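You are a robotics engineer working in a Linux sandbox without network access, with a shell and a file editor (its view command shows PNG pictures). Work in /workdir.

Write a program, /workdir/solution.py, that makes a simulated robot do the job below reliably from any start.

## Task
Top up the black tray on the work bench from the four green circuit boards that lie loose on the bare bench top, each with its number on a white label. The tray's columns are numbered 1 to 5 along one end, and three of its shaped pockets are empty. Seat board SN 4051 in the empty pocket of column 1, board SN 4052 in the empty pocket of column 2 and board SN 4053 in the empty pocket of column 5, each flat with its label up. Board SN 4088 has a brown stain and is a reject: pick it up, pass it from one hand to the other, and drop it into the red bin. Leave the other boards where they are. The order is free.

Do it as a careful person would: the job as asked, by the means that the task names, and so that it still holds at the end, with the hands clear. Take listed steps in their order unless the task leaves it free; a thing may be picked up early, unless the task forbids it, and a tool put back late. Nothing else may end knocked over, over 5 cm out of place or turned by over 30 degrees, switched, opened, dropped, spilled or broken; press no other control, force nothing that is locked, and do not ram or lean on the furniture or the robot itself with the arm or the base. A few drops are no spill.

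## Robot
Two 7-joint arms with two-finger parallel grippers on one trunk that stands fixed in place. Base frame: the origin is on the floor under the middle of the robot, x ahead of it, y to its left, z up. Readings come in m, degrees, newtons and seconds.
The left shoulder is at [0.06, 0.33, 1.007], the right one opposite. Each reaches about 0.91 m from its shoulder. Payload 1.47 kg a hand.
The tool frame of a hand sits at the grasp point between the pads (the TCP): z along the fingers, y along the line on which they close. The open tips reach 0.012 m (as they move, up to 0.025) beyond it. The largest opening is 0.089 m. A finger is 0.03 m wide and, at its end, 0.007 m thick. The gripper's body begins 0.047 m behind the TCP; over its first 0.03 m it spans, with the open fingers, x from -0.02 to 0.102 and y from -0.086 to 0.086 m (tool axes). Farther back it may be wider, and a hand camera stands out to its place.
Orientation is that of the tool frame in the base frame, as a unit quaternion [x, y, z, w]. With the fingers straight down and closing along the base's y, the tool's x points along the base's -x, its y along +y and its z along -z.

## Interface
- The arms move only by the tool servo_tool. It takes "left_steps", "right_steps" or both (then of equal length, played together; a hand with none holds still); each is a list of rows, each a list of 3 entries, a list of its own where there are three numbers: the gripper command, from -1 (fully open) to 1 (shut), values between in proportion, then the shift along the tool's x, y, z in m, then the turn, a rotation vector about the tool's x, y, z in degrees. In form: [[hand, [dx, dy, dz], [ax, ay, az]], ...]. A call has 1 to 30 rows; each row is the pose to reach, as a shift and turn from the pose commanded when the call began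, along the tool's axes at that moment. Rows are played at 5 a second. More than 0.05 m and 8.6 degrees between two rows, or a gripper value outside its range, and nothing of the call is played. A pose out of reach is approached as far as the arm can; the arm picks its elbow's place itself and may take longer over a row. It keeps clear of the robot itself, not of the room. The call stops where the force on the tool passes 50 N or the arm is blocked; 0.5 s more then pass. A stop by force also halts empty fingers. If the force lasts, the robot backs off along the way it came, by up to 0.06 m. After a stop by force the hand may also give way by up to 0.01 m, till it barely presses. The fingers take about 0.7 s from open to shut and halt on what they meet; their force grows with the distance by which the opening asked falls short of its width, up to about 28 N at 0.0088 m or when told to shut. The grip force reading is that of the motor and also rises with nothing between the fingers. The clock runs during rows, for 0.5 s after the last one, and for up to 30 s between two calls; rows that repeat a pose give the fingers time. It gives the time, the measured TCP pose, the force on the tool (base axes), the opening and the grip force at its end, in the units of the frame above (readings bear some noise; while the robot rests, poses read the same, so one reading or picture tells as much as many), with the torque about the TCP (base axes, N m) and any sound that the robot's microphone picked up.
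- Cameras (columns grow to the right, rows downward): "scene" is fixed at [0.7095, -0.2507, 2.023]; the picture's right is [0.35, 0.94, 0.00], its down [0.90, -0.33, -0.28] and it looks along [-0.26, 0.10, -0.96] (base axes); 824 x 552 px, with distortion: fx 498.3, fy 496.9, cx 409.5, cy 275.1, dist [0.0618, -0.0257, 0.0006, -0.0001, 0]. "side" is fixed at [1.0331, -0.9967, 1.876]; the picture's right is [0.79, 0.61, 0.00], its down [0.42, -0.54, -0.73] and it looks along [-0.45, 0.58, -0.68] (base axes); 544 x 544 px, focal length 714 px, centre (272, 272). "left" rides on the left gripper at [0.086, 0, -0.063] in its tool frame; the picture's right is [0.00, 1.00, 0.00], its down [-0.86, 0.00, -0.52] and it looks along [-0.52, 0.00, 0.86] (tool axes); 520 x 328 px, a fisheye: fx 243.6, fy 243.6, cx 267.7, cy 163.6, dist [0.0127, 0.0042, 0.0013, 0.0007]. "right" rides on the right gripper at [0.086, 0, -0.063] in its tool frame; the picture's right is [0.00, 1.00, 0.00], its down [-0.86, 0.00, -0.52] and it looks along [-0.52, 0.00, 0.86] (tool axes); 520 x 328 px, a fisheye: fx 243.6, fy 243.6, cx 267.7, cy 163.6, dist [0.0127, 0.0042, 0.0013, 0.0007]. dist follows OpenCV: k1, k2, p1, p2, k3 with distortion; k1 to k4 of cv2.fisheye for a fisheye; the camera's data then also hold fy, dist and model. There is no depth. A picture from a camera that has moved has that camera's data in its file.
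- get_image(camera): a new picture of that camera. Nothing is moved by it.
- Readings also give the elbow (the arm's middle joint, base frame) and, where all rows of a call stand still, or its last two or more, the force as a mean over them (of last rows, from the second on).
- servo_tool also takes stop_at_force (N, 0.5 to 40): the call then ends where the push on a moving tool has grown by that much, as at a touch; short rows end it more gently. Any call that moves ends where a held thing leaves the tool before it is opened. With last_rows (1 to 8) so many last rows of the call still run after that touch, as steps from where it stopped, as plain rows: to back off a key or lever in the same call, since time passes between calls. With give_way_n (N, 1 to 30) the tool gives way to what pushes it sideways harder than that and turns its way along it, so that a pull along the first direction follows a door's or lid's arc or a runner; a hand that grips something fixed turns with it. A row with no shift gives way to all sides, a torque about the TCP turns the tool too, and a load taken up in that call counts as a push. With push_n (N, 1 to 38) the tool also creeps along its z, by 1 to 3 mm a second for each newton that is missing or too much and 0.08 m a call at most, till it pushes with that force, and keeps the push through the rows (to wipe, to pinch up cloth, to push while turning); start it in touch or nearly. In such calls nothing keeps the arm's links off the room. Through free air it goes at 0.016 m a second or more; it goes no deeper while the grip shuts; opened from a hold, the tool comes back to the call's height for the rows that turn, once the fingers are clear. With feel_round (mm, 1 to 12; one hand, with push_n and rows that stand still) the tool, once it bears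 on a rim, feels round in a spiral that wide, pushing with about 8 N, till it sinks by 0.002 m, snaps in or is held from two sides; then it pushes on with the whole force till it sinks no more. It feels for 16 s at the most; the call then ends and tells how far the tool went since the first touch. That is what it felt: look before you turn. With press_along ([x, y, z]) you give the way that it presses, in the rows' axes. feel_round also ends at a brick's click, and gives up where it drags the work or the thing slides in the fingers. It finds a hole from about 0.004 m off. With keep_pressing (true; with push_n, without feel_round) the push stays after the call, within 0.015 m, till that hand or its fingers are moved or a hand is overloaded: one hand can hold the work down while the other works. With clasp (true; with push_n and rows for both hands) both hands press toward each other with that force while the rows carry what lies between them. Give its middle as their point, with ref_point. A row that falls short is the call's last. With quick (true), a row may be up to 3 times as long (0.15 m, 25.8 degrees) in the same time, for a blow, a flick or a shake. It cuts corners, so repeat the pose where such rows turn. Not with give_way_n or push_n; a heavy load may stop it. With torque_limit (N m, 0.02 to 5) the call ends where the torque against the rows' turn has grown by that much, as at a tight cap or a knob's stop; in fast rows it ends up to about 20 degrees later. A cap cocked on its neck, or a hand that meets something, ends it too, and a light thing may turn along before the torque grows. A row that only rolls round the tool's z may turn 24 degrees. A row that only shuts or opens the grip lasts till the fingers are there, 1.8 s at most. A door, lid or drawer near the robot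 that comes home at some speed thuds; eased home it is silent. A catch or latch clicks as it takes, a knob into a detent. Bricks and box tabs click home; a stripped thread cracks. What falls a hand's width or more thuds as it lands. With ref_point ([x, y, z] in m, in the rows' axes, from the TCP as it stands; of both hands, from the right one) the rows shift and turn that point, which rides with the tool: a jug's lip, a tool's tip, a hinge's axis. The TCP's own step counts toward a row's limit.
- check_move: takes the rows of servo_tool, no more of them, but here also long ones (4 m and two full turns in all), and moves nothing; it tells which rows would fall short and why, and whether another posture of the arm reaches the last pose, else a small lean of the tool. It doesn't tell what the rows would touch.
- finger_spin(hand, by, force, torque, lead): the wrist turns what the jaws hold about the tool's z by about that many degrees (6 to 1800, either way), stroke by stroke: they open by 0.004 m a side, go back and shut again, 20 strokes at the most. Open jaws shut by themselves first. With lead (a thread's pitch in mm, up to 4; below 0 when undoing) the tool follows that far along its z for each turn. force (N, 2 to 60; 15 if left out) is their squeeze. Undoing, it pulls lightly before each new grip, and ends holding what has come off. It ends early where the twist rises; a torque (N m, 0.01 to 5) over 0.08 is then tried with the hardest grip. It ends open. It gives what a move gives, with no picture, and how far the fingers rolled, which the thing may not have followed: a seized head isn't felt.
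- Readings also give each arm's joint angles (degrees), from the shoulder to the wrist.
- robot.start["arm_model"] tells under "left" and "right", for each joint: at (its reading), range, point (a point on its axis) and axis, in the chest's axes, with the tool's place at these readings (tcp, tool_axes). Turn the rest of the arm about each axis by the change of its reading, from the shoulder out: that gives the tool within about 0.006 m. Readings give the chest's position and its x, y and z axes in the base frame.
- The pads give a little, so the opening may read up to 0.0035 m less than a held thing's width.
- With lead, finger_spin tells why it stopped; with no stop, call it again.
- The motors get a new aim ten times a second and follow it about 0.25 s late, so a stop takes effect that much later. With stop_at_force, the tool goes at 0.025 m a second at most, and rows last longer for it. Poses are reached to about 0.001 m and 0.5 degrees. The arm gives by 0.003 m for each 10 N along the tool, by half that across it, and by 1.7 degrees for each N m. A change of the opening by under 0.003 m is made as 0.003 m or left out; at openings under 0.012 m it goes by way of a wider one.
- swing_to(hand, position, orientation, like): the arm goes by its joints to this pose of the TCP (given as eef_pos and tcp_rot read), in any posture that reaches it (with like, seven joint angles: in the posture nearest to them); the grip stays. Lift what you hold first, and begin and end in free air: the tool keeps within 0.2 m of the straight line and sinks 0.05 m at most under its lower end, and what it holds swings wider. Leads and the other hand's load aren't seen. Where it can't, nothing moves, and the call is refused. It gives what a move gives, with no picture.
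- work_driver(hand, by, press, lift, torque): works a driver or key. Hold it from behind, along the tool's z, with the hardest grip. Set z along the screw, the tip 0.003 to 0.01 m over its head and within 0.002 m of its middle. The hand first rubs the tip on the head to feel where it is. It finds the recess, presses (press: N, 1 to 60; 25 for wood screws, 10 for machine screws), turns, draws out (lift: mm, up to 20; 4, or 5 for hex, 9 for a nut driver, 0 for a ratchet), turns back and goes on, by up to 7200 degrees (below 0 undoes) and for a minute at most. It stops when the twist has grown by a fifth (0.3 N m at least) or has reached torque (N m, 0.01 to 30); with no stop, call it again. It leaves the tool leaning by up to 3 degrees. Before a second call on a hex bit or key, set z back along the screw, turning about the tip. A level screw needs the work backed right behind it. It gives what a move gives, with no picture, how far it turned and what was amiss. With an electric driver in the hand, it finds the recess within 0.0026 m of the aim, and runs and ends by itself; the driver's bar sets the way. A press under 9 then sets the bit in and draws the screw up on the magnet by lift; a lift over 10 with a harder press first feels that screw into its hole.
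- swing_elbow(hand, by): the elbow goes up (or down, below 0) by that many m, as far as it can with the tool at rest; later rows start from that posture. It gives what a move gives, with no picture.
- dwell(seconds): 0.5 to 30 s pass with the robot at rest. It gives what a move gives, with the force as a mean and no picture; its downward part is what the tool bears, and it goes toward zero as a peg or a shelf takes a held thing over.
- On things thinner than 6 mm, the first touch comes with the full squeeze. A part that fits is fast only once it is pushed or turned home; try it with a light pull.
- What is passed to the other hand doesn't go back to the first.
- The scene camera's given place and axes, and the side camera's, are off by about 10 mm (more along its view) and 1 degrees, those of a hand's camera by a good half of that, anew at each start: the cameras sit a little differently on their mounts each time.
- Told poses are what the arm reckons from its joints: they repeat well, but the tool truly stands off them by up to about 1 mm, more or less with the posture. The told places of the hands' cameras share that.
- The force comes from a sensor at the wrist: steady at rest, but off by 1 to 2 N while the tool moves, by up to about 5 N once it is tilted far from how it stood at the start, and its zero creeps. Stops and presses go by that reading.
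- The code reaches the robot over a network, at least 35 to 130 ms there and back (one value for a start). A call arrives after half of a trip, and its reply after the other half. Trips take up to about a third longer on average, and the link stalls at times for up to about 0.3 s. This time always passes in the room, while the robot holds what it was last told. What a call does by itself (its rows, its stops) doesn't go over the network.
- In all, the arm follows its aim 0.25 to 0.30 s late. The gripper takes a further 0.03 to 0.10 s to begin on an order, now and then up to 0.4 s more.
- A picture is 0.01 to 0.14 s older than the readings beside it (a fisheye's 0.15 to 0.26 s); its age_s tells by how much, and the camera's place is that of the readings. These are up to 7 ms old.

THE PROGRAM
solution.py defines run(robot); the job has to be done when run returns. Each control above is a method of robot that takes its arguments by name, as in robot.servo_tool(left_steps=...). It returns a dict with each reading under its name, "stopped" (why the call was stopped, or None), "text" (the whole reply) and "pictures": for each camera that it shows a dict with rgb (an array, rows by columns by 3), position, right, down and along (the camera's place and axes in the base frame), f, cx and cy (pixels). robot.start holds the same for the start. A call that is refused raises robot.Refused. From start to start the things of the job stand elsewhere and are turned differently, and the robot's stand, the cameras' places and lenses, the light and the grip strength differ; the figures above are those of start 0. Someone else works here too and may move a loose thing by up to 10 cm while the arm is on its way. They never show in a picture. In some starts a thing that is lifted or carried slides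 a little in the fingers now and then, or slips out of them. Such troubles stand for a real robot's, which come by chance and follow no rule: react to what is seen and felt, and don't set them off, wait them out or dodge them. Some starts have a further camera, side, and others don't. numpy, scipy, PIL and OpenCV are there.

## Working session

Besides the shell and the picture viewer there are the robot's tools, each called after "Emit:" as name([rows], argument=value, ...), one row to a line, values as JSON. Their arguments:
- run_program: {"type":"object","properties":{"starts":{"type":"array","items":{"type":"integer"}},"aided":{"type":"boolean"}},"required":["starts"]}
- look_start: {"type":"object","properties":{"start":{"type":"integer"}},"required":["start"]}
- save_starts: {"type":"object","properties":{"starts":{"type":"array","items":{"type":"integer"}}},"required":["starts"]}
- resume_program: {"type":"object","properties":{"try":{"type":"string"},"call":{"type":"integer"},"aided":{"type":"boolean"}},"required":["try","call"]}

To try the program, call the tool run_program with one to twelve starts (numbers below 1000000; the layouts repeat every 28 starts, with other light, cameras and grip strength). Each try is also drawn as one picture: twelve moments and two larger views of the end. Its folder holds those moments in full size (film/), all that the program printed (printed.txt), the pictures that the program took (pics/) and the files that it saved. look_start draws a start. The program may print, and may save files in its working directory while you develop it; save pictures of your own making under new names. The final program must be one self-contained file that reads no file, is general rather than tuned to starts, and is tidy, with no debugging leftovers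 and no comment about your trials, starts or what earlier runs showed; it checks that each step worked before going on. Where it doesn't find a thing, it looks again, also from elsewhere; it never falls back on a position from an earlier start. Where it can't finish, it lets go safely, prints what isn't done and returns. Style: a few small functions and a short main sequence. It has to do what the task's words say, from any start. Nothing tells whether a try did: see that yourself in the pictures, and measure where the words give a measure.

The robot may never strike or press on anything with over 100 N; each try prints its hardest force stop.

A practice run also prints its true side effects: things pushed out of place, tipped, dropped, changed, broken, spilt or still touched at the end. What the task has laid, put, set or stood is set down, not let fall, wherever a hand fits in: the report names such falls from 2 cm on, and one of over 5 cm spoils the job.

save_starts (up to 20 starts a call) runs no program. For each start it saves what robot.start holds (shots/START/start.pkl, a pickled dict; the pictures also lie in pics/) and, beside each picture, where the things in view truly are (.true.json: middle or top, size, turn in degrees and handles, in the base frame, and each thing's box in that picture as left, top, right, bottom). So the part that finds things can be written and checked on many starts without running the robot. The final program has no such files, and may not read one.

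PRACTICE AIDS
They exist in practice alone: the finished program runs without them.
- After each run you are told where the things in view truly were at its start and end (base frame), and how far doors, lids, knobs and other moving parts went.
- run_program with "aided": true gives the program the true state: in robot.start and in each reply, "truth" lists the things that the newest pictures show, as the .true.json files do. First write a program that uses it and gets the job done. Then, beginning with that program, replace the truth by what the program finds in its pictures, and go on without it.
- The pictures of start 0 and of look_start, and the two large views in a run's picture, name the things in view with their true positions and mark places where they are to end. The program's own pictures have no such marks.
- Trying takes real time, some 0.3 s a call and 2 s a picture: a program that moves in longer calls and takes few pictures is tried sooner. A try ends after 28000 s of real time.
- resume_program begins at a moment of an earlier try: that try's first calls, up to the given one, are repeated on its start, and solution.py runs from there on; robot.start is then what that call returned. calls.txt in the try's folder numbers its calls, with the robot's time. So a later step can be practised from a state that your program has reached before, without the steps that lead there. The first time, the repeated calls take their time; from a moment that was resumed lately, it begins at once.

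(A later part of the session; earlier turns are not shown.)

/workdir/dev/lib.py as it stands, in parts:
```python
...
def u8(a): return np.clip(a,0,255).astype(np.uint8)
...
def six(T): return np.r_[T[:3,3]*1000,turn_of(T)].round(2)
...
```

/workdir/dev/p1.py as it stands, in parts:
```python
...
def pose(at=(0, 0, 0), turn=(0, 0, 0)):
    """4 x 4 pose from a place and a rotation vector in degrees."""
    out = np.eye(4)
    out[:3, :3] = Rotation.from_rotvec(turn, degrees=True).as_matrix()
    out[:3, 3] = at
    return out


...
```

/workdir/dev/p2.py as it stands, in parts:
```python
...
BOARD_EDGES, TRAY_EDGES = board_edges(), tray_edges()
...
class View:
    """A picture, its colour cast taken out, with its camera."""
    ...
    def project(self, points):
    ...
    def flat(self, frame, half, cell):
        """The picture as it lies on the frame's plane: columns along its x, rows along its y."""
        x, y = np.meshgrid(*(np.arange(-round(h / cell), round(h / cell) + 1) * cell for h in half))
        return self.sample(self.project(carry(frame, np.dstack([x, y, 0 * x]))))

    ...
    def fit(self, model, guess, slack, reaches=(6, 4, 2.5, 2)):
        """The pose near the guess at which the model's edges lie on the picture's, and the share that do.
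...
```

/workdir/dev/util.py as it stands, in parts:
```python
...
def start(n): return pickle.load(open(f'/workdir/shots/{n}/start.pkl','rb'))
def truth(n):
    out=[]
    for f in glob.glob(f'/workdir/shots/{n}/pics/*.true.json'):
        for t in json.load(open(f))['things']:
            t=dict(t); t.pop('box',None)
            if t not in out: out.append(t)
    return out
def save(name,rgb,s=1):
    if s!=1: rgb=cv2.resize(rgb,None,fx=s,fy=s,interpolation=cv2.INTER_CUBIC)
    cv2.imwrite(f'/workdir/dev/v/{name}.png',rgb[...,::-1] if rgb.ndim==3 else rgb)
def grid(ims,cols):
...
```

```bash
cd /workdir; cat dev/p2.py; cat dev/util.py dev/lib.py dev/expl.py; cat solution.py
```

```text
# ---------------------------------------------------------------- shapes

LIGHT, GREEN = np.array([0.3, 0.4, 0.3]), np.array([-1.0, 2.0, -1.0])
PCB, BOARD_HEIGHT = 0.0016, 0.0136
CONNECTOR = np.array([-0.035, -0.01, BOARD_HEIGHT])
OUTLINE = [(46, -29), (46, 29), (-13, 29), (-13, 10), (-46, 10), (-46, -29)]
POCKET = [(48.3, -31), (48.3, 31), (-16, 31), (-16, 12), (-48.3, 12), (-48.3, -31)]
PLATE, SEAT, WALL = 0.014, 0.031, 0.075
CELLS = {(row, column): pose((0.168 - 0.112 * row, 0.0735 * (column - 3), 0))
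         for row in range(4) for column in range(1, 6)}


def rectangle(x0, x1, y0, y1):
    return [(x1, y0), (x1, y1), (x0, y1), (x0, y0)]


def disc(x, y, radius):
    return [(x + radius * np.cos(a), y + radius * np.sin(a)) for a in np.arange(8) * np.pi / 4]


# What is on a board: outline (mm), height (mm), brightness.
PARTS = {"label": (rectangle(31.8, 40.8, -5, 21), 1.7, 1.0),
         "pins": (rectangle(5.6, 19, -3.6, 9.8), 1.8, 0.95),
         "chip": (rectangle(7.1, 17.5, -2.1, 8.3), 2.6, 0.3),
         "coil": (rectangle(-9.5, -0.5, 14.8, 25.3), 5.0, 0.3),
         "resistor": (rectangle(-8.6, -3.2, -19.7, -7.7), 3.0, 0.85),
         "diode": (rectangle(8.4, 14.8, 15.5, 23.7), 3.5, 0.85),
         "fuse": (rectangle(24.3, 28.3, -7.7, 0.3), 3.0, 0.85),
         "crystal": (rectangle(20, 28.3, 18.3, 22.5), 4.0, 0.95),
         "pad": (disc(41, -24, 3.1), 1.6, 0.85),
         "other pad": (disc(41, 24, 3.1), 1.6, 0.85),
         "can": (disc(18.6, -18.9, 5.5), 9.0, 0.8),
         "other can": (disc(34.3, -16.7, 5.5), 9.0, 0.8),
         "connector": (rectangle(-44.5, -25.5, -27.5, 7.5), 13.6, 0.25)}


def edges(corners, height, colour, spacing, margin=0.0):
    """Rows of point, direction, outward normal and colour change along a flat polygon (mm)."""
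    rows = []
    corners = np.array([(x, y, height) for x, y in corners]) / 1000
    for one, other in zip(corners, np.roll(corners, -1, 0)):
        length = norm(other - one) * 1000
        along = (other - one) / norm(other - one)
        count = max(1, round((length - 2 * margin) / spacing))
        for far in margin + (np.arange(count) + 0.5) / count * (length - 2 * margin):
            rows.append([one + along * far / 1000, along, np.cross(along, UP), colour])
    return np.array(rows)


def board_edges():
    rim = edges(OUTLINE, 1.6, -GREEN, 3.5, 1)
    rows = [rim[rim[:, 0, 0] > -0.02]]
    for name, colour in (("label", GREEN), ("pins", GREEN), ("chip", LIGHT), ("coil", LIGHT), ("resistor", GREEN),
                         ("diode", GREEN), ("fuse", GREEN), ("pad", np.array([-1.5, 0.5, 1])), ("other pad", np.array([-1.5, 0.5, 1]))):
        rows.append(edges(*PARTS[name][:2], colour, 3, 0.5))
    return np.vstack(rows)


def tray_edges():
    rim = edges(POCKET, 1000 * PLATE, 2 * LIGHT, 9, 5)
    rim = rim[rim[:, 0, 0] > -0.048]
    return np.vstack([rim + [cell[:3, 3], [0] * 3, [0] * 3, [0] * 3] for cell in CELLS.values()])


def tip_reach(opening):
    """How far the finger tips stand beyond the TCP."""
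    return np.sqrt(0.055 ** 2 - (opening / 2 - 0.009) ** 2) - 0.03


def finger_edges(opening):
    half, tip = opening / 2, tip_reach(opening)
    rows = []
    for side in (-1, 1):
        x, y, z = np.eye(3) * [1, side, 1]
        for k in np.linspace(0, 1, 6):
            rows += [[0.016 * x + (half + 0.0072) * y + (tip - 0.002 - 0.012 * k) * z, z, y, LIGHT],
                     [0.016 * x + (half + 0.0035 + 0.0025 * k) * y + tip * z, y, z, LIGHT],
                     [-0.015 * x + half * y + (tip - 0.008 - 0.026 * k) * z, z, -y, LIGHT],
                     [(0.01 - 0.02 * k) * x + half * y + (tip - 0.001) * z, x, -y, LIGHT]]
    return np.array(rows)


def hand_blocks(opening):
    """The hand as convex blocks, each given by its corners in the tool frame."""
    half, tip = opening / 2, tip_reach(opening)
    sections = [[(half, tip), (half + 0.007, tip), (half + 0.015, tip - 0.042), (half, tip - 0.042)],
                [(half, tip - 0.042), (half + 0.015, tip - 0.042), (half + 0.04, tip - 0.066), (0.012, -0.077)]]
    blocks = [[(x, side * y, z) for x in (-width, width) for y, z in section]
              for width, section in zip((0.016, 0.02), sections) for side in (-1, 1)]
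    blocks.append(list(itertools.product((-0.045, 0.045), (-0.05, 0.05), (-0.077, -0.25))))
    blocks.append(list(itertools.product((0.06, 0.102), (-0.025, 0.025), (-0.047, -0.09))))
    return np.array(blocks)


BOARD_EDGES, TRAY_EDGES = board_edges(), tray_edges()


# ---------------------------------------------------------------- seeing

class View:
    """A picture, its colour cast taken out, with its camera."""

    def __init__(self, picture, mount=np.eye(4)):
        self.lens = picture
        self.camera = np.eye(4)
        self.camera[:3] = np.column_stack([picture[key] for key in ("right", "down", "along", "position")])
        self.camera = self.camera @ mount
        rgb = picture["rgb"].astype(np.float32)
        light = rgb.mean(2)
        bright = (light > np.percentile(light, 50)) & (rgb.max(2) < 250)
        cast = np.median(rgb[bright] / light[bright, None], 0)
        self.rgb = rgb / (cast * np.percentile(light, 90)).astype(np.float32)
        self.clear = np.ones(light.shape, np.uint8)
        if picture.get("model") == "fisheye":
            rows, columns = np.indices(light.shape)
            self.clear[np.hypot(columns - picture["cx"], rows - picture["cy"]) > 1.02 * picture["f"]] = 0

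    def project(self, points):
        x, y, z = np.moveaxis(carry(inv(self.camera), points), -1, 0)
        lens = self.lens
        k = lens.get("dist", np.zeros(5))
        if lens.get("model") == "fisheye":
            off = np.hypot(x, y) + 1e-9
            angle = np.arctan2(off, z)
            scale = angle * np.polyval([*k[::-1], 1], angle ** 2) / off
            u, v = x * scale, y * scale
        else:
            x, y = x / z, y / z
            square = x * x + y * y
            scale = np.polyval([k[4], k[1], k[0], 1], np.minimum(square, 1.5))
            u = x * scale + 2 * k[2] * x * y + k[3] * (square + 2 * x * x)
            v = y * scale + 2 * k[3] * x * y + k[2] * (square + 2 * y * y)
        return np.stack([lens["cx"] + lens["f"] * u, lens["cy"] + lens.get("fy", lens["f"]) * v], -1)

    def hide(self, frame, blocks):
        """Marks what these blocks cover as unseen."""
        for block in blocks:
            hull = cv2.convexHull(self.project(carry(frame, block)).round().astype(np.int32))
            cv2.fillConvexPoly(self.clear, hull, 0)
            cv2.polylines(self.clear, [hull], True, 0, 5)

    def sample(self, pixels):
        """Colours at a grid of pixels, and whether they are seen."""
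        pixels = pixels.astype(np.float32)
        return cv2.remap(self.rgb, pixels, None, cv2.INTER_CUBIC), cv2.remap(self.clear, pixels, None, cv2.INTER_NEAREST) > 0

    def flat(self, frame, half, cell):
        """The picture as it lies on the frame's plane: columns along its x, rows along its y."""
        x, y = np.meshgrid(*(np.arange(-round(h / cell), round(h / cell) + 1) * cell for h in half))
        return self.sample(self.project(carry(frame, np.dstack([x, y, 0 * x]))))

    def edge_offsets(self, model, frame, reach):
        """For each edge point: its pixel normal, how far along it the edge is seen, its strength, whether in view."""
        at, ahead, outside = (self.project(carry(frame, model[:, 0] + 0.001 * way)) for way in (0, model[:, 1], model[:, 2]))
        along = (ahead - at) / norm(ahead - at, axis=1, keepdims=True)
        normal = along[:, ::-1] * [1, -1]
        size = ((outside - at) * normal).sum(1)
        normal *= np.sign(size)[:, None]
        steps = np.arange(-reach - 2, reach + 2.1, 0.5)
        line = at[:, None] + steps[:, None] * normal[:, None]
        colours = sum(self.sample(line + side * along[:, None])[0] for side in (-1, 0, 1)) / 3
        rise = np.gradient(gaussian_filter1d((colours @ model[:, 3, :, None])[..., 0], 1.5, mode="nearest"), axis=1)
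        best = 3 + (rise * np.exp(-0.25 * (steps / reach) ** 2))[:, 3:-3].argmax(1)
        before, peak, after = (rise[np.arange(len(at)), best + k] for k in (-1, 0, 1))
        offset = steps[best] + np.clip(0.25 * (after - before) / np.maximum(2 * peak - before - after, 1e-6), -0.5, 0.5)
        return normal, offset, peak, self.sample(at[None])[1][0] & (np.abs(size) > 0.2)

    def fit(self, model, guess, slack, reaches=(6, 4, 2.5, 2)):
        """The pose near the guess at which the model's edges lie on the picture's, and the share that do.

        slack: how far the guess may be off along (mm) and about (degrees) its axes."""
        def placed(change):
            return guess @ pose(change[:3] / 1000, change[3:])

        change = np.zeros(6)
        prior = np.diag(1 / np.square(slack))
        for reach in reaches:
            normal, offset, strength, seen = self.edge_offsets(model, placed(change), reach)
            if seen.sum() < 20:
                return guess, 0.0
            across = [(self.project(carry(placed(change + d), model[:, 0])) * normal).sum(1) for d in np.vstack([np.zeros(6), 0.1 * np.eye(6)])]
            slope = (np.array(across[1:]) - across[0]).T / 0.1
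            trust = seen * np.clip(strength / 0.012 - 0.25, 0, 1)
            step = np.zeros(6)
            for width in np.geomspace(reach, reach / 4, 8):
                weight = trust / (1 + ((offset - slope @ step) / width) ** 2) ** 2
                step = np.linalg.solve((slope.T * weight) @ slope + prior, (slope.T * weight) @ offset - prior @ change)
            change = change + step
        return placed(change), (trust * (np.abs(offset - slope @ step) < 0.9)).sum() / seen.sum()
import pickle, json, numpy as np, cv2, glob, os
def start(n): return pickle.load(open(f'/workdir/shots/{n}/start.pkl','rb'))
def truth(n):
    out=[]
    for f in glob.glob(f'/workdir/shots/{n}/pics/*.true.json'):
        for t in json.load(open(f))['things']:
            t=dict(t); t.pop('box',None)
            if t not in out: out.append(t)
    return out
def save(name,rgb,s=1):
    if s!=1: rgb=cv2.resize(rgb,None,fx=s,fy=s,interpolation=cv2.INTER_CUBIC)
    cv2.imwrite(f'/workdir/dev/v/{name}.png',rgb[...,::-1] if rgb.ndim==3 else rgb)
def grid(ims,cols):
    h=max(i.shape[0] for i in ims); w=max(i.shape[1] for i in ims)
    rows=(len(ims)+cols-1)//cols
    g=np.zeros((rows*h,cols*w,3),np.uint8)
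    for k,i in enumerate(ims):
        if i.ndim==2: i=np.dstack([i]*3)
        g[k//cols*h:k//cols*h+i.shape[0],k%cols*w:k%cols*w+i.shape[1]]=i
    return g
from util import *
exec(open('/workdir/dev/p1.py').read()); exec(open('/workdir/dev/p2.py').read())
np.set_printoptions(precision=4,suppress=True,linewidth=160)
def u8(a): return np.clip(a,0,255).astype(np.uint8)
def toolof(rd,h): return pose(rd[h+'_eef_pos'],Rotation.from_quat(rd[h+'_tcp_rot']).as_rotvec(degrees=True))
def six(T): return np.r_[T[:3,3]*1000,turn_of(T)].round(2)
def draw(v,model,frame,s=2,reach=2):
    im=cv2.resize(u8(v.rgb*200*(0.6+0.4*v.clear[...,None])),None,fx=s,fy=s,interpolation=cv2.INTER_CUBIC)
    n,o,st,seen=v.edge_offsets(model,frame,reach); px=v.project(carry(frame,model[:,0]))
    for p,a,b,c in zip(px,o,st,seen):
        if c: cv2.circle(im,tuple(int(round(x)) for x in (p+.5)*s-.5),1,(0,0,255) if abs(a)<.9 and b>.01 else (255,0,0),-1)
    return im

import pickle
LOG = []
def shot(arm, tag, cam=None):
    r = arm.robot.get_image(camera=cam or arm.name)
    LOG.append((tag, cam or arm.name, r['pictures'][cam or arm.name], {k: v for k, v in arm.readings.items() if k not in ('pictures', 'truth', 'text', 'arm_model')}, r.get('truth')))
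    return r
def goto(arm, T, z=1.03):
    def up(T):
        U = T.copy(); U[2, 3] = max(U[2, 3], z); return U
    P = arm.postures(up(T))
    if not P: print('unreachable', T[:3, 3]); return False
    if arm.tool[2, 3] < z - 0.002: arm.move(up(arm.tool))
    c, q = min(P, key=lambda f: f[0] + 0.1 * np.abs(f[1] - arm.joints).sum())
    try: arm.swing(up(T), q)
    except arm.robot.Refused as e: print('refused', e); return False
    dq = np.degrees(arm.joints - q).round(1)
    s = arm.move(T)
    print(arm.name, T[:3, 3].round(4), np.round(gap(arm.tool, T), 4), s, 'dq', np.abs(dq).max(), arm.readings['time_s'])
    return True
def looking(pt, dist, yaw, lean):
    R = pointing_down(yaw, lean)
    return pose(np.array(pt) - R[:3, :3] @ (dist * np.array([-0.517, 0, 0.856]) + [0.086, 0, -0.063])) @ R
def dump(): pickle.dump(LOG, open('log.pkl', 'wb'))
import itertools

import cv2
import numpy as np
from scipy.spatial.transform import Rotation

UP = np.array([0.0, 0.0, 1.0])


class Trouble(Exception):
    """A step did not work."""


# ---------------------------------------------------------------- poses

def pose(at=(0, 0, 0), turn=(0, 0, 0)):
    """4 x 4 pose from a place and a rotation vector in degrees."""
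    out = np.eye(4)
    out[:3, :3] = Rotation.from_rotvec(turn, degrees=True).as_matrix()
    out[:3, 3] = at
    return out


def turn_of(frame):
    return Rotation.from_matrix(frame[:3, :3]).as_rotvec(degrees=True)


def heading(frame):
    return np.degrees(np.arctan2(frame[1, 0], frame[0, 0]))


def carry(frame, points):
    return np.asarray(points) @ frame[:3, :3].T + frame[:3, 3]


def gap(one, other):
    """Distance (m) and angle (degrees) between two poses."""
    step = inv(one) @ other
    return norm(step[:3, 3]), norm(turn_of(step))


def pointing_down(yaw, lean=0.0):
    """Tool turned so that its x has this heading; a lean lifts the camera's side."""
    return pose(turn=(0, 0, yaw)) @ pose(turn=(180, 0, 0)) @ pose(turn=(0, lean, 0))


inv, norm = np.linalg.inv, np.linalg.norm


class Arm:
    def __init__(self, robot, readings, name):
        self.robot, self.readings, self.name = robot, readings, name
        model = robot.start["arm_model"][name]
        chest = np.eye(4)
        chest[:3, :3] = np.transpose(robot.start["chest axes"])
        chest[:3, 3] = robot.start["chest position"]
        self.rest = np.radians(model["at"])
        self.limit = np.radians(model["range"]) + np.radians([8, -8])
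        self.points = carry(chest, model["point"])
        axes = np.array(model["axis"]) @ chest[:3, :3].T
        self.axes = axes / norm(axes, axis=1, keepdims=True)
        self.home = np.eye(4)
        self.home[:3] = np.column_stack([*model["tool_axes"], model["tcp"]])
        self.home = chest @ self.home
        self.shoulder = self.points[0]
        self.grip = -1.0

    def read(self, what):
        return np.array(self.readings[f"{self.name}_{what}"])

    @property
    def tool(self):
        return pose(self.read("eef_pos"), Rotation.from_quat(self.read("tcp_rot")).as_rotvec(degrees=True))

    @property
    def joints(self):
        return np.radians(self.read("joint angles"))

    def forward(self, joints):
        """Tool poses, joint places and joint axes for rows of joint angles."""
        frame = np.tile(np.eye(4), (len(joints), 1, 1))
        places, axes = [], []
        for point, axis, angle in zip(self.points, self.axes, (joints - self.rest).T):
            places.append(frame[:, :3, :3] @ point + frame[:, :3, 3])
            axes.append(frame[:, :3, :3] @ axis)
            link = np.tile(np.eye(4), (len(joints), 1, 1))
            link[:, :3, :3] = Rotation.from_rotvec(angle[:, None] * axis).as_matrix()
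            link[:, :3, 3] = point - link[:, :3, :3] @ point
            frame = frame @ link
        return frame @ self.home, np.stack(places, 1), np.stack(axes, 1)

    def solve(self, goals, joints, rounds=40):
        """Joint angles near the given ones that reach the goals, and whether they do."""
        for _ in range(rounds):
            tools, places, axes = self.forward(joints)
            twist = Rotation.from_matrix(goals[..., :3, :3] @ tools[:, :3, :3].transpose(0, 2, 1)).as_rotvec()
            error = np.hstack([goals[..., :3, 3] - tools[:, :3, 3], 0.2 * twist])
            slope = np.concatenate([np.cross(axes, tools[:, None, :3, 3] - places), 0.2 * axes], 2)
            pull = (slope @ error[..., None])[..., 0]
            slope[((joints <= self.limit[:, 0]) & (pull < 0)) | ((joints >= self.limit[:, 1]) & (pull > 0))] = 0
            step = (slope @ np.linalg.solve(slope.transpose(0, 2, 1) @ slope + 2e-4 * np.eye(6), error[..., None]))[..., 0]
            step /= np.maximum(1, np.abs(step).max(1, keepdims=True) / 0.4)
            joints = np.clip(joints + step, *self.limit.T)
        return joints, norm(error, axis=1) < 5e-4

    def postures(self, goal):
        """Postures that reach the goal with the elbow well up, with their costs, the easiest first."""
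        bearing = np.degrees(np.arctan2(*(goal[:2, 3] - self.shoulder[:2])[::-1])) * self.axes[0, 2]
        seeds = np.radians([[bearing - swivel, 30, swivel, 80, roll, 80, spin]
                            for swivel in (-50, 0, 50) for roll in (-80, 0, 80) for spin in (-120, 0, 120)])
        joints, reached = self.solve(goal, seeds)
        elbow = self.forward(joints)[1][:, 3, 2] - self.shoulder[2]
        room = np.minimum(joints - self.limit[:, 0], self.limit[:, 1] - joints).min(1)
        cost = 4 * np.maximum(0, 0.3 - room) + 3 * np.maximum(0, 0.7 - joints[:, 3]) + 0.3 * np.abs(joints[:, [2, 4]]).sum(1)
        usable = np.flatnonzero(reached & (elbow > 0.08) & (joints[:, 3] > 0.52))
        return sorted(((cost[k], joints[k]) for k in usable), key=lambda found: found[0])

    def call(self, method, **arguments):
        reply = getattr(self.robot, method)(**arguments)
        self.readings.update(reply)
        return reply["stopped"]

    def move(self, goal, step=0.03, **options):
        """Straight move; tells why it was stopped, if it was."""
        way = inv(self.tool) @ goal
        shift, turn = way[:3, 3], turn_of(way)
        count = int(np.clip(np.ceil(max(norm(shift) / step, norm(turn) / 6)), 1, 29))
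        rows = [[self.grip, (shift * k / count).tolist(), (turn * k / count).tolist()] for k in [*range(1, count + 1), count]]
        return self.call("servo_tool", **{f"{self.name}_steps": rows}, **options)

    def set_opening(self, width):
        self.grip = float(np.clip(1 - width / 0.0445, -1, 1))
        return self.call("servo_tool", **{f"{self.name}_steps": [[self.grip, [0, 0, 0], [0, 0, 0]]] * 2})

    def swing(self, goal, joints):
        return self.call("swing_to", hand=self.name, position=goal[:3, 3].tolist(),
                         orientation=Rotation.from_matrix(goal[:3, :3]).as_quat().tolist(), like=np.degrees(joints).tolist())

import pickle
LOG = []
def shot(arm, tag, cam=None):
    r = arm.robot.get_image(camera=cam or arm.name)
    LOG.append((tag, cam or arm.name, r['pictures'][cam or arm.name], {k: v for k, v in arm.readings.items() if k not in ('pictures', 'truth', 'text', 'arm_model')}, r.get('truth')))
    return r
def goto(arm, T, z=1.03):
    def up(T):
        U = T.copy(); U[2, 3] = max(U[2, 3], z); return U
    P = arm.postures(up(T))
    if not P: print('unreachable', T[:3, 3]); return False
    if arm.tool[2, 3] < z - 0.002: arm.move(up(arm.tool))
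    c, q = min(P, key=lambda f: f[0] + 0.1 * np.abs(f[1] - arm.joints).sum())
    try: arm.swing(up(T), q)
    except arm.robot.Refused as e: print('refused', e); return False
    dq = np.degrees(arm.joints - q).round(1)
    s = arm.move(T)
    print(arm.name, T[:3, 3].round(4), np.round(gap(arm.tool, T), 4), s, 'dq', np.abs(dq).max(), arm.readings['time_s'])
    return True
def looking(pt, dist, yaw, lean):
    R = pointing_down(yaw, lean)
    return pose(np.array(pt) - R[:3, :3] @ (dist * np.array([-0.517, 0, 0.856]) + [0.086, 0, -0.063])) @ R
def dump(): pickle.dump(LOG, open('log.pkl', 'wb'))
def run(robot):
    rd = dict(robot.start); L = Arm(robot, rd, 'left'); R = Arm(robot, rd, 'right')
    goto(R, pose((0.3, -0.55, 1.15)) @ pointing_down(-30))
    for yaw in range(0, 360, 45):
        for lean, d in ((30, 0.16), (0, 0.17)):
            if goto(L, looking((0.51, 0.27, 0.882) if lean else (0.533, 0.225, 0.882), d + 0.02, yaw + lean, lean), 1.0): shot(L, 'board')
    for yaw, lean, d, pt in ((-30, 30, 0.2, (0.55, -0.04)), (-40, 30, 0.16, (0.61, -0.04)), (60, 20, 0.2, (0.55, -0.04)), (-120, 20, 0.2, (0.55, -0.04)), (180, 0, 0.2, (0.55, -0.04)), (-30, 30, 0.3, (0.55, -0.1)), (0, 0, 0.2, (0.55, -0.04)), (-90, 30, 0.17, (0.5, 0.0))):
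        if goto(L, looking((*pt, 0.918), d, yaw, lean), 1.0): shot(L, 'tray')
    L.set_opening(0.0)
    for name, p, z in (('plate', (0.42, -0.04), 0.96), ('pocket', (0.60, -0.005), 0.96), ('plate', (0.552, -0.03), 0.96), ('conn', (0.535, -0.068), 0.97), ('wall', (0.45, 0.052), 1.0), ('bench', (0.5, 0.15), 0.93)):
        T = pose((*p, z)) @ pointing_down(0 if name in ('wall', 'conn') or p[0] < 0.5 else -90)
        goto(L, T, 1.0)
        for k in range(2):
            s = L.move(pose((0, 0, -0.03)) @ L.tool, step=0.0015, stop_at_force=1.5)
            if s: break
        print('TOUCH', name, L.tool[:3, 3], L.read('contact_force')); shot(L, 'touch' + name)
        L.move(T)
    goto(L, pose((0.47, 0.48, 1.0)) @ pointing_down(20, 30), 1.0)
    for w in (0.089, 0.07, 0.052, 0.035, 0.016, 0.0):
        L.set_opening(w); shot(L, 'fingers')
    goto(L, pose((0.45, -0.05, 1.15)) @ pointing_down(-90, 90))
    L.set_opening(0.05)
    goto(R, pose((0.52, -0.13, 1.3)) @ pointing_down(90, 0)); shot(R, 'other')
    goto(R, pose((0.45, -0.07, 1.33)) @ pointing_down(90, 0)); shot(R, 'other'); shot(R, 'side', 'side')
    dump()
```

View /workdir/start0/pics/000_scene.png

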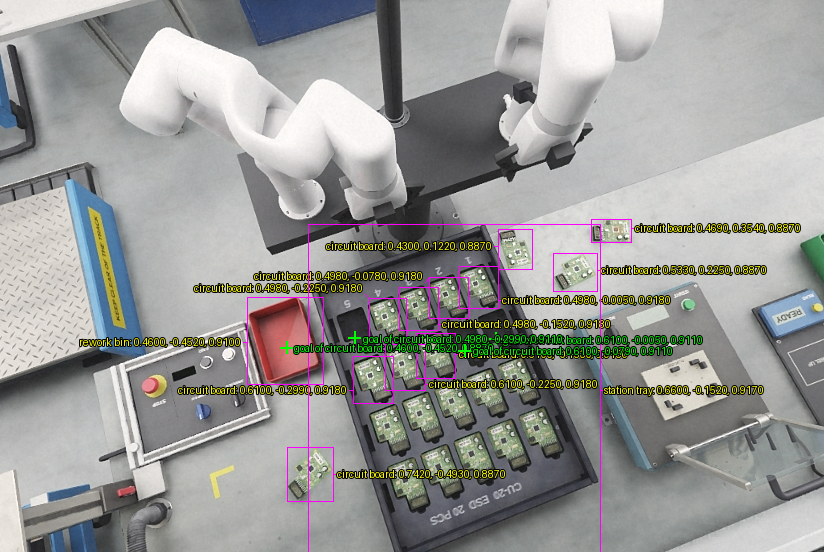

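```bash
cd /workdir/dev; cat > t_list.py <<'E'
from lib import *
for n in range(28):
    s=start(n); T=truth(n)
    print(n, 'chest', np.round(s['chest position'],3), round(np.degrees(np.arctan2(s['chest axes'][0][1],s['chest axes'][0][0])),1))
    if n==0:
        for t in T: print(t)
    out=[]
    for t in T:
        m=t.get('middle') or t.get('top')
        if 'board' in t['name'] and m[2]>0.9: continue
        out.append(f"{t['name'][:7]}({m[0]:.2f},{m[1]:.2f},{t.get('turn')})")
    print('   ',' '.join(out))
E
python t_list.py 2>&1 | head -90
```

```text
0 chest [-0.     0.     1.007] -0.0
{'name': 'circuit board', 'centre': [0.469, 0.354, 0.887], 'size': [0.058, 0.092, 0.014], 'yaw': 158.0, 'tilt': 0, 'foot_top_z': [0.88, 0.893]}
{'name': 'rework bin', 'centre': [0.46, -0.452, 0.91], 'size': [0.16, 0.115, 0.06], 'yaw': 180.0, 'tilt': 0, 'foot_top_z': [0.88, 0.94]}
{'name': 'circuit board', 'centre': [0.533, 0.225, 0.887], 'size': [0.058, 0.092, 0.014], 'yaw': -175.0, 'tilt': 0, 'foot_top_z': [0.88, 0.893]}
{'name': 'station tray pocket B1', 'top': [0.61, -0.005, 0.911], 'size': [0.063, 0.098], 'yaw': -90.0}
{'name': 'circuit board', 'centre': [0.43, 0.122, 0.887], 'size': [0.058, 0.092, 0.014], 'yaw': 83.0, 'tilt': 0, 'foot_top_z': [0.88, 0.893]}
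{'name': 'station tray pocket B2', 'top': [0.61, -0.079, 0.911], 'size': [0.063, 0.098], 'yaw': -90.0}
{'name': 'circuit board', 'centre': [0.742, -0.493, 0.887], 'size': [0.058, 0.092, 0.014], 'yaw': -159.0, 'tilt': 0, 'foot_top_z': [0.88, 0.893]}
{'name': 'station tray pocket A5', 'top': [0.498, -0.299, 0.911], 'size': [0.063, 0.098], 'yaw': -90.0}
{'name': 'circuit board', 'centre': [0.498, -0.152, 0.918], 'size': [0.058, 0.092, 0.014], 'yaw': -91.0, 'tilt': 0, 'foot_top_z': [0.911, 0.924]}
{'name': 'circuit board', 'centre': [0.498, -0.225, 0.918], 'size': [0.058, 0.092, 0.014], 'yaw': -90.0, 'tilt': 0, 'foot_top_z': [0.911, 0.924]}
{'name': 'circuit board', 'centre': [0.498, -0.078, 0.918], 'size': [0.058, 0.092, 0.014], 'yaw': -91.0, 'tilt': 0, 'foot_top_z': [0.911, 0.924]}
{'name': 'circuit board', 'centre': [0.498, -0.005, 0.918], 'size': [0.058, 0.092, 0.014], 'yaw': -90.0, 'tilt': 0, 'foot_top_z': [0.911, 0.924]}
{'name': 'circuit board', 'centre': [0.61, -0.153, 0.918], 'size': [0.058, 0.092, 0.014], 'yaw': -90.0, 'tilt': 0, 'foot_top_z': [0.911, 0.924]}
{'name': 'circuit board', 'centre': [0.61, -0.225, 0.918], 'size': [0.058, 0.092, 0.014], 'yaw': -90.0, 'tilt': 0, 'foot_top_z': [0.911, 0.924]}
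{'name': 'circuit board', 'centre': [0.61, -0.299, 0.918], 'size': [0.058, 0.092, 0.014], 'yaw': -89.0, 'tilt': 0, 'foot_top_z': [0.911, 0.924]}
{'name': 'station tray', 'centre': [0.66, -0.152, 0.917], 'size': [0.42, 0.58, 0.075], 'yaw': -90.0, 'tilt': 0, 'foot_top_z': [0.88, 0.955]}
Traceback (most recent call last):
  File "/workdir/dev/t_list.py", line 10, in <module>
    if 'board' in t['name'] and m[2]>0.9: continue
                                ~^^^
TypeError: 'NoneType' object is not subscriptable
```

```bash
cd /workdir/dev; cat > t_list.py <<'E'
from lib import *
for n in range(28):
    s=start(n); T=truth(n)
    out=[]
    for t in sorted(T,key=lambda t:t['name']):
        m=t.get('centre') or t.get('top')
        if 'board' in t['name'] and m[2]>0.9: continue
        if 'pocket' in t['name'] and 'B1' not in t['name']: continue
        if t['name']=='station tray': continue
        nm='b' if 'board' in t['name'] else 'bin' if 'bin' in t['name'] else 'B1'
        out.append(f"{nm}({m[0]:.2f},{m[1]:.2f},{t.get('yaw'):.0f})")
    print(n, np.round(s['chest position'][:2],2), round(np.degrees(np.arctan2(s['chest axes'][0][1],s['chest axes'][0][0]))),' '.join(out))
ims=[cv2.resize(start(n)['pictures']['scene']['rgb'],(412,276),interpolation=cv2.INTER_AREA) for n in range(28)]
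save('allscene',grid(ims,4))
E
python t_list.py 2>&1 | head -90
```

```text
0 [-0.  0.] 0 b(0.47,0.35,158) b(0.53,0.23,-175) b(0.43,0.12,83) b(0.74,-0.49,-159) bin(0.46,-0.45,180) B1(0.61,-0.01,-90)
Traceback (most recent call last):
  File "/workdir/dev/t_list.py", line 11, in <module>
    out.append(f"{nm}({m[0]:.2f},{m[1]:.2f},{t.get('yaw'):.0f})")
                                            ^^^^^^^^^^^^^^^^^^
TypeError: unsupported format string passed to NoneType.__format__
```

View /workdir/dev/v/allscene.png

```text
The path /workdir/dev/v/allscene.png does not exist. Please provide a valid path.
```

```bash
cd /workdir/dev; sed -i "s/{t.get('yaw'):.0f}/{t.get('yaw')}/" t_list.py; python t_list.py 2>&1 | head -90
```

```text
0 [-0.  0.] 0 b(0.47,0.35,158.0) b(0.53,0.23,-175.0) b(0.43,0.12,83.0) b(0.74,-0.49,-159.0) bin(0.46,-0.45,180.0) B1(0.61,-0.01,-90.0)
1 [ 0. -0.] 0 b(0.40,0.58,-14.0) b(0.58,0.22,-157.0) b(0.61,0.36,-34.0) b(0.74,-0.47,-95.0) bin(0.44,-0.36,91.0) B1(0.63,0.09,-90.0) B1(0.70,0.26,None)
2 [ 0. -0.] 0 b(0.58,0.38,35.0) b(0.56,0.25,156.0) b(0.43,0.39,-29.0) b(0.79,-0.49,144.0) bin(0.46,-0.40,-180.0) B1(0.61,0.05,-90.0)
3 [-0. -0.] 0 b(0.49,0.56,73.0) b(0.58,0.37,98.0) b(0.59,0.23,-129.0) b(0.67,-0.43,5.0) bin(0.46,-0.40,-122.0) B1(0.61,0.08,-90.0)
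4 [-0. -0.] 0 b(0.59,0.50,115.0) b(0.62,0.39,-75.0) b(0.57,0.18,-52.0) b(0.70,-0.39,24.0) bin(0.51,-0.41,180.0) B1(0.66,0.04,-90.0)
5 [0. 0.] 0 b(0.44,0.23,-170.0) b(0.47,0.36,84.0) b(0.55,0.17,-49.0) b(0.71,-0.46,35.0) bin(0.39,-0.45,14.0) B1(0.56,-0.00,-89.0) B1(0.65,0.21,None)
6 [ 0. -0.] 0 b(0.44,0.11,11.0) b(0.54,0.26,-96.0) b(0.58,0.16,138.0) b(0.69,-0.57,167.0) bin(0.46,-0.48,180.0) B1(0.61,-0.04,-90.0) B1(0.70,0.16,None)
7 [-0. -0.] 0 b(0.47,0.52,-107.0) b(0.56,0.34,-131.0) b(0.56,0.20,120.0) b(0.76,-0.42,-164.0) bin(0.46,-0.48,-179.0) B1(0.61,0.04,-90.0) B1(0.70,0.16,None)
8 [-0.  0.] 0 b(0.52,0.42,65.0) b(0.61,0.13,82.0) b(0.56,0.28,-35.0) b(0.80,-0.42,-121.0) bin(0.60,-0.46,6.0) B1(0.61,0.01,-90.0) B1(0.70,0.21,None)
9 [ 0. -0.] 0 b(0.45,0.45,-103.0) b(0.53,0.30,65.0) b(0.48,0.14,42.0) b(0.82,-0.48,123.0) bin(0.46,-0.45,180.0) B1(0.61,-0.01,-90.0) B1(0.70,0.21,None)
10 [-0.  0.] 0 b(0.55,0.43,-26.0) b(0.56,0.28,-169.0) b(0.43,0.38,-84.0) b(0.81,-0.34,133.0) bin(0.44,-0.39,116.0) B1(0.61,0.08,-90.0)
11 [-0. -0.] 0 b(0.47,0.20,-17.0) b(0.65,0.39,-46.0) b(0.65,0.22,110.0) b(0.79,-0.40,72.0) bin(0.63,-0.48,-6.0) B1(0.66,0.03,-90.0)
12 [ 0. -0.] 0 b(0.44,0.45,68.0) b(0.54,0.28,0.0) b(0.42,0.28,-4.0) b(0.72,-0.47,123.0) bin(0.50,-0.44,1.0) B1(0.61,0.00,-90.0) B1(0.70,0.21,None)
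13 [ 0. -0.] 0 b(0.47,0.48,-171.0) b(0.57,0.45,-85.0) b(0.58,0.33,116.0) b(0.78,-0.41,95.0) bin(0.46,-0.27,180.0) B1(0.61,0.18,-90.0) B1(0.44,-0.38,None)
14 [ 0. -0.] 0 b(0.44,0.57,61.0) b(0.59,0.33,7.0) b(0.48,0.25,167.0) b(0.76,-0.47,50.0) bin(0.55,-0.46,170.0) B1(0.61,0.10,-90.0)
15 [-0. -0.] 0 b(0.54,0.31,122.0) b(0.57,0.18,30.0) b(0.43,0.06,-74.0) b(0.67,-0.58,-137.0) bin(0.46,-0.52,180.0) B1(0.61,-0.08,-90.0)
16 [-0. -0.] 0 b(0.53,0.40,94.0) b(0.53,0.24,36.0) b(0.47,0.13,94.0) b(0.66,-0.67,-57.0) bin(0.53,-0.45,166.0) B1(0.61,0.01,-90.0) B1(0.70,0.21,None)
17 [-0.  0.] 0 b(0.49,0.51,-115.0) b(0.54,0.36,-106.0) b(0.60,0.20,151.0) b(0.67,-0.35,-105.0) bin(0.51,-0.43,-61.0) B1(0.61,0.07,-90.0) B1(0.70,0.21,None)
18 [-0.  0.] 0 b(0.51,0.48,80.0) b(0.60,0.18,-176.0) b(0.50,0.34,-159.0) b(0.74,-0.46,2.0) bin(0.51,-0.44,-180.0) B1(0.66,0.01,-90.0) B1(0.75,0.21,None)
19 [-0.  0.] 0 b(0.51,0.26,82.0) b(0.59,0.09,-173.0) b(0.48,0.09,-164.0) b(0.78,-0.60,87.0) bin(0.46,-0.52,180.0) B1(0.61,-0.07,-90.0) B1(0.70,0.16,None)
20 [ 0. -0.] 0 b(0.15,0.54,-47.0) b(0.23,0.64,26.0) b(0.17,0.42,-24.0) b(0.90,0.28,25.0) bin(0.61,0.04,-135.0) B1(0.40,0.47,-45.0) B1(0.31,0.68,None)
21 [0. 0.] 0 b(0.56,0.59,-8.0) b(0.60,0.36,176.0) b(0.43,0.26,164.0) b(0.77,-0.31,129.0) bin(0.52,-0.38,-139.0) B1(0.61,0.12,-90.0)
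22 [ 0. -0.] 0 b(0.43,0.34,38.0) b(0.56,0.19,13.0) b(0.43,0.14,-82.0) b(0.78,-0.56,-40.0) bin(0.48,-0.45,-1.0) B1(0.61,-0.01,-90.0) B1(0.70,0.21,None)
23 [ 0. -0.] 0 b(0.47,0.40,122.0) b(0.64,0.27,-169.0) b(0.54,0.22,-110.0) b(0.80,-0.41,24.0) bin(0.52,-0.41,177.0) B1(0.66,0.07,-90.0) B1(0.75,0.21,None)
24 [-0. -0.] 0 b(0.45,0.47,122.0) b(0.57,0.37,124.0) b(0.51,0.21,99.0) b(0.74,-0.43,110.0) bin(0.45,-0.40,24.0) B1(0.61,0.10,-90.0) B1(0.70,0.21,None)
25 [ 0. -0.] 0 b(0.63,0.44,11.0) b(0.52,0.17,-128.0) b(0.42,0.17,1.0) b(0.67,-0.52,-83.0) bin(0.51,-0.49,-171.0) B1(0.61,0.04,-90.0) B1(0.70,0.16,None)
26 [0. 0.] 0 b(0.49,0.50,31.0) b(0.56,0.29,-167.0) b(0.45,0.28,-41.0) b(0.77,-0.47,101.0) bin(0.46,-0.40,180.0) B1(0.61,0.05,-90.0)
27 [ 0. -0.] 0 b(0.47,0.40,115.0) b(0.62,0.24,161.0) b(0.49,0.27,15.0) b(0.83,-0.50,-104.0) bin(0.49,-0.46,-177.0) B1(0.66,-0.02,-90.0)
```

View /workdir/dev/v/allscene.png

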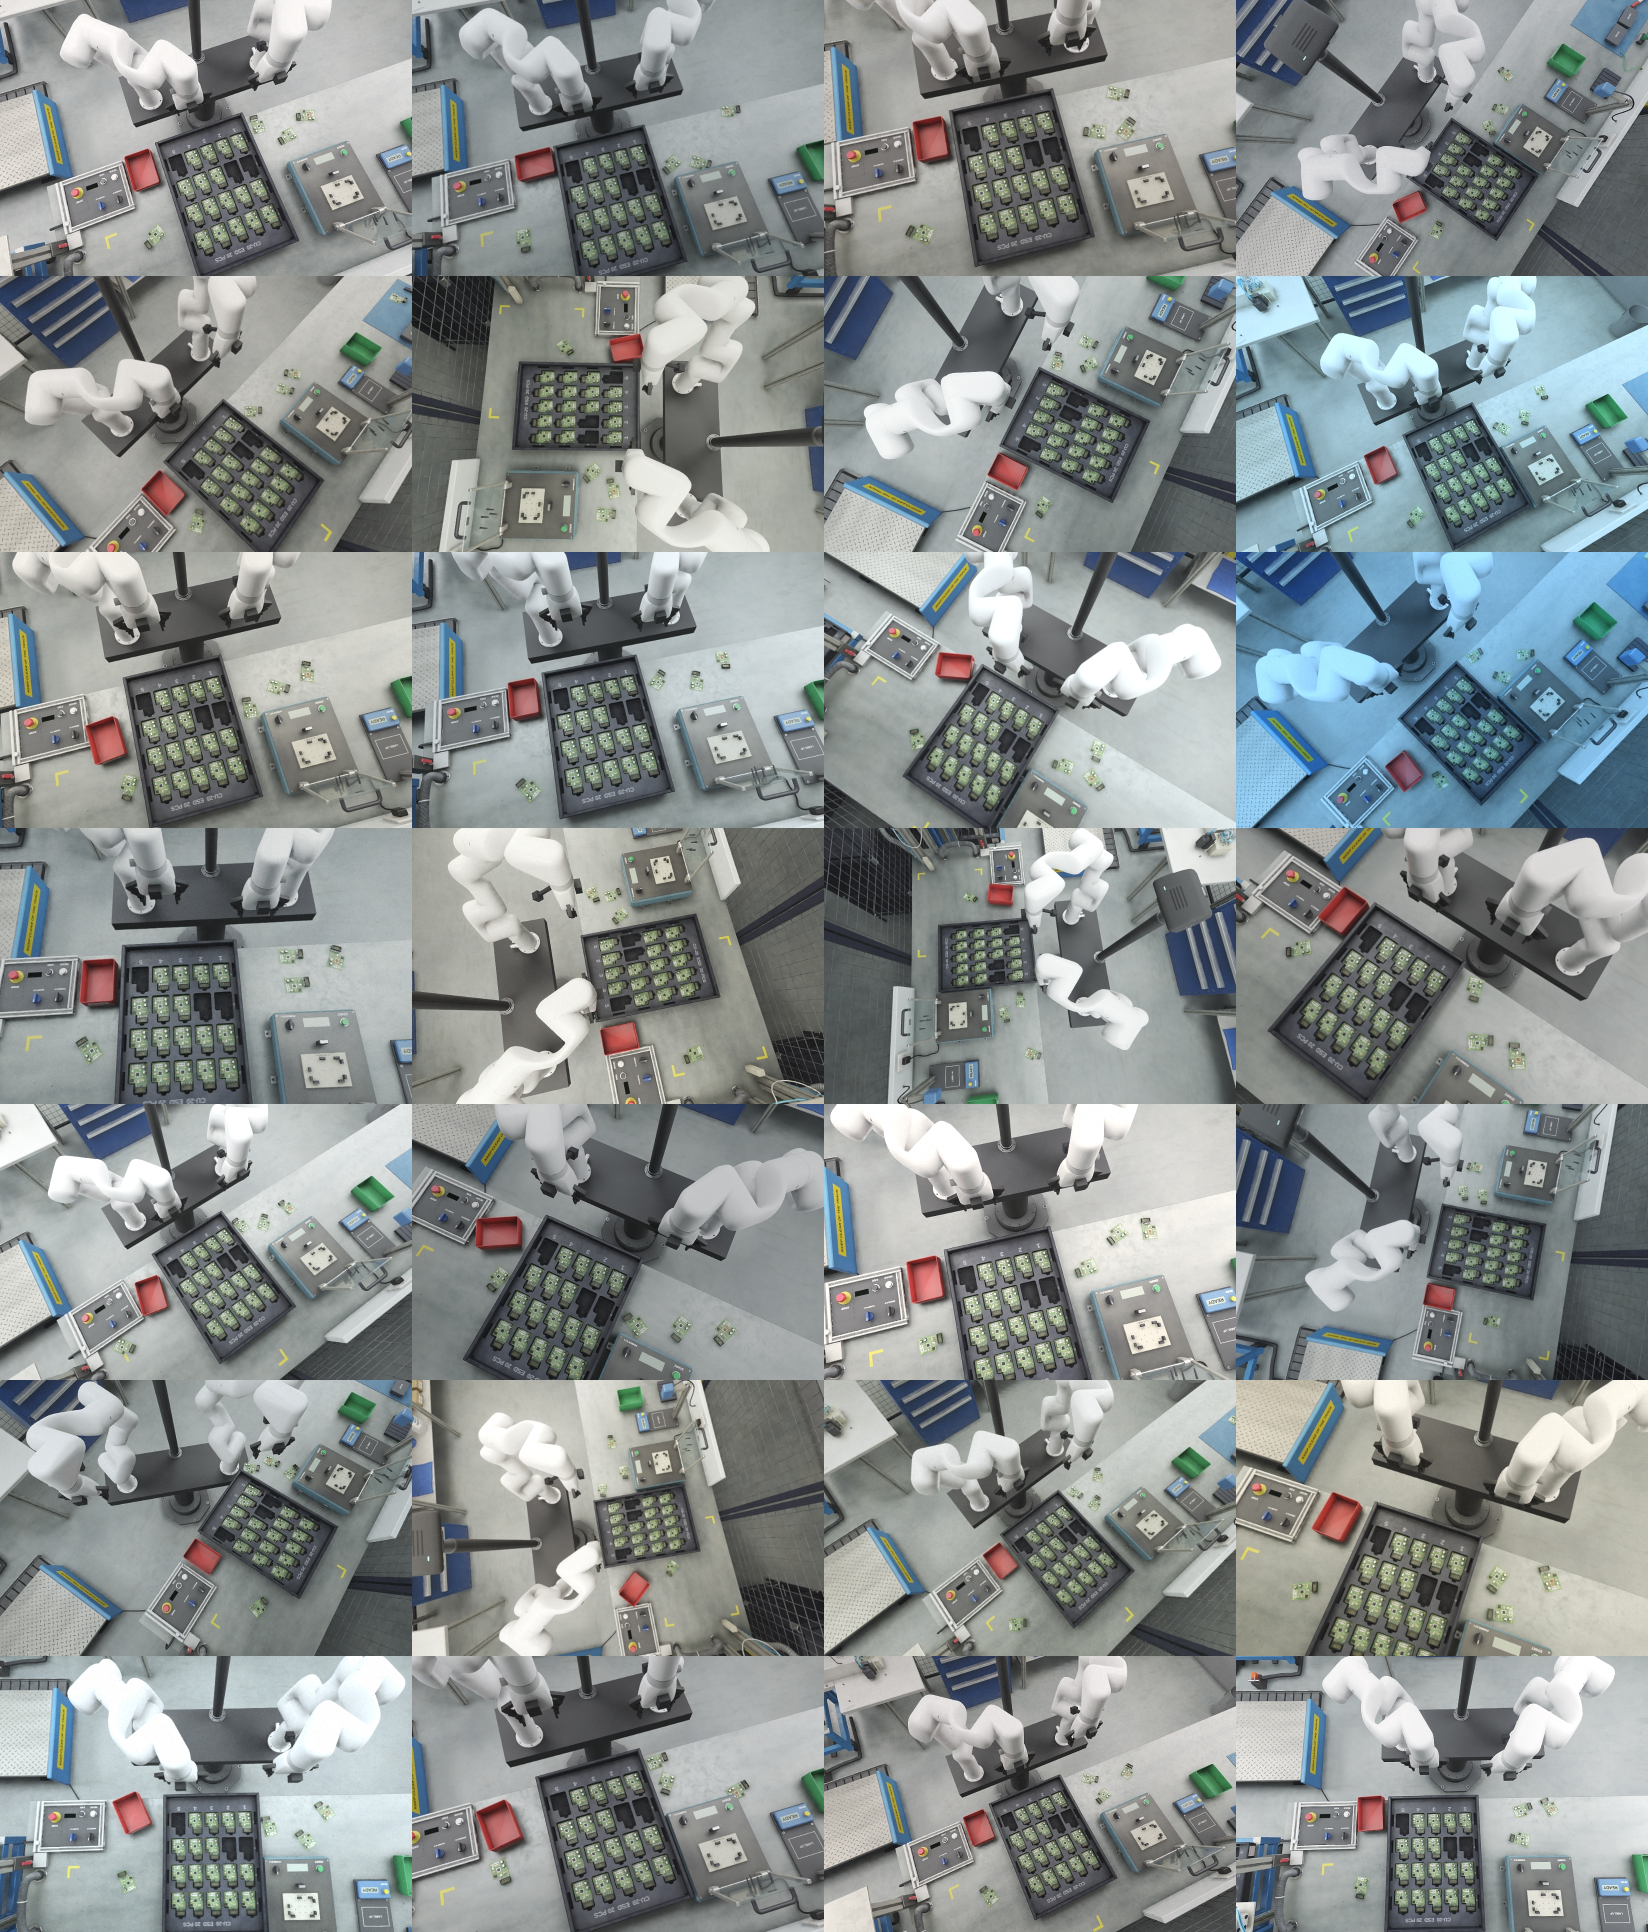

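```bash
cd /workdir/dev; cat > t_top.py <<'E'
from lib import *
L=pickle.load(open('/workdir/runs/005_start0/log.pkl','rb'))
c0=np.load('c0.npy'); print(c0)
ims=[]
for tag,cam,pic,rd,tr in L:
    if tag!='board': continue
    v=View(pic,c0 if c0.shape==(4,4) else np.eye(4))
    for t in tr or []:
        if t['name']=='circuit board' and t['centre'][2]<0.9:
            F=pose((*t['centre'][:2],0.88),(0,0,t['yaw']-90))
            p=v.project(F[:3,3]); 
            if np.hypot(p[0]-260,p[1]-164)>90: continue
            F,sh=v.fit(BOARD_EDGES,F,[4,4,3,1,1,3])
            fl,seen=v.flat(F@pose((0,0,.0016)),(.056,.04),0.00025)
            ims.append(u8(fl*200)); print(six(F),sh)
save('tops',grid(ims[:12],3))
E
python t_top.py
```

```text
[[ 1.      0.0033  0.0048 -0.0007]
 [-0.0033  1.      0.0048  0.0002]
 [-0.0048 -0.0048  1.     -0.001 ]
 [ 0.      0.      0.      1.    ]]
[532.76 226.63 879.72   0.06   0.12  95.2 ] 0.8037730279948141
[533.04 225.94 880.6    0.3   -0.12  95.15] 0.7792965697264672
[532.29 226.68 880.37   0.11   0.07  95.24] 0.7858399432276494
[532.43 226.31 880.29  -0.13   0.05  95.15] 0.8120933357331921
[532.06 226.59 880.35   0.12   0.02  95.24] 0.8052693812819985
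[532.42 226.15 879.64  -0.33   0.16  95.38] 0.7591256826233106
[531.97 225.95 880.44   0.16   0.05  95.29] 0.8075916270800608
[532.33 225.96 881.68   0.08   0.11  95.18] 0.8184700880756438
[531.58 226.3  879.95   0.19   0.09  94.82] 0.7922251804766415
[531.62 226.3  880.67   0.03  -0.43  95.25] 0.8284563796478936
[532.21 225.45 879.39   0.24   0.17  95.16] 0.8234414731576237
[531.97 224.99 881.04   0.6   -0.46  95.57] 0.7893021449563558
[532.5  225.21 879.18   0.24   0.08  95.18] 0.7839798771579025
[532.48 226.08 879.61   0.61  -0.59  95.49] 0.729370691544901
[532.76 225.61 879.1    0.15   0.14  95.35] 0.8293931940693012
[532.86 225.56 880.42   0.32  -0.7   95.07] 0.7349134647776047
```

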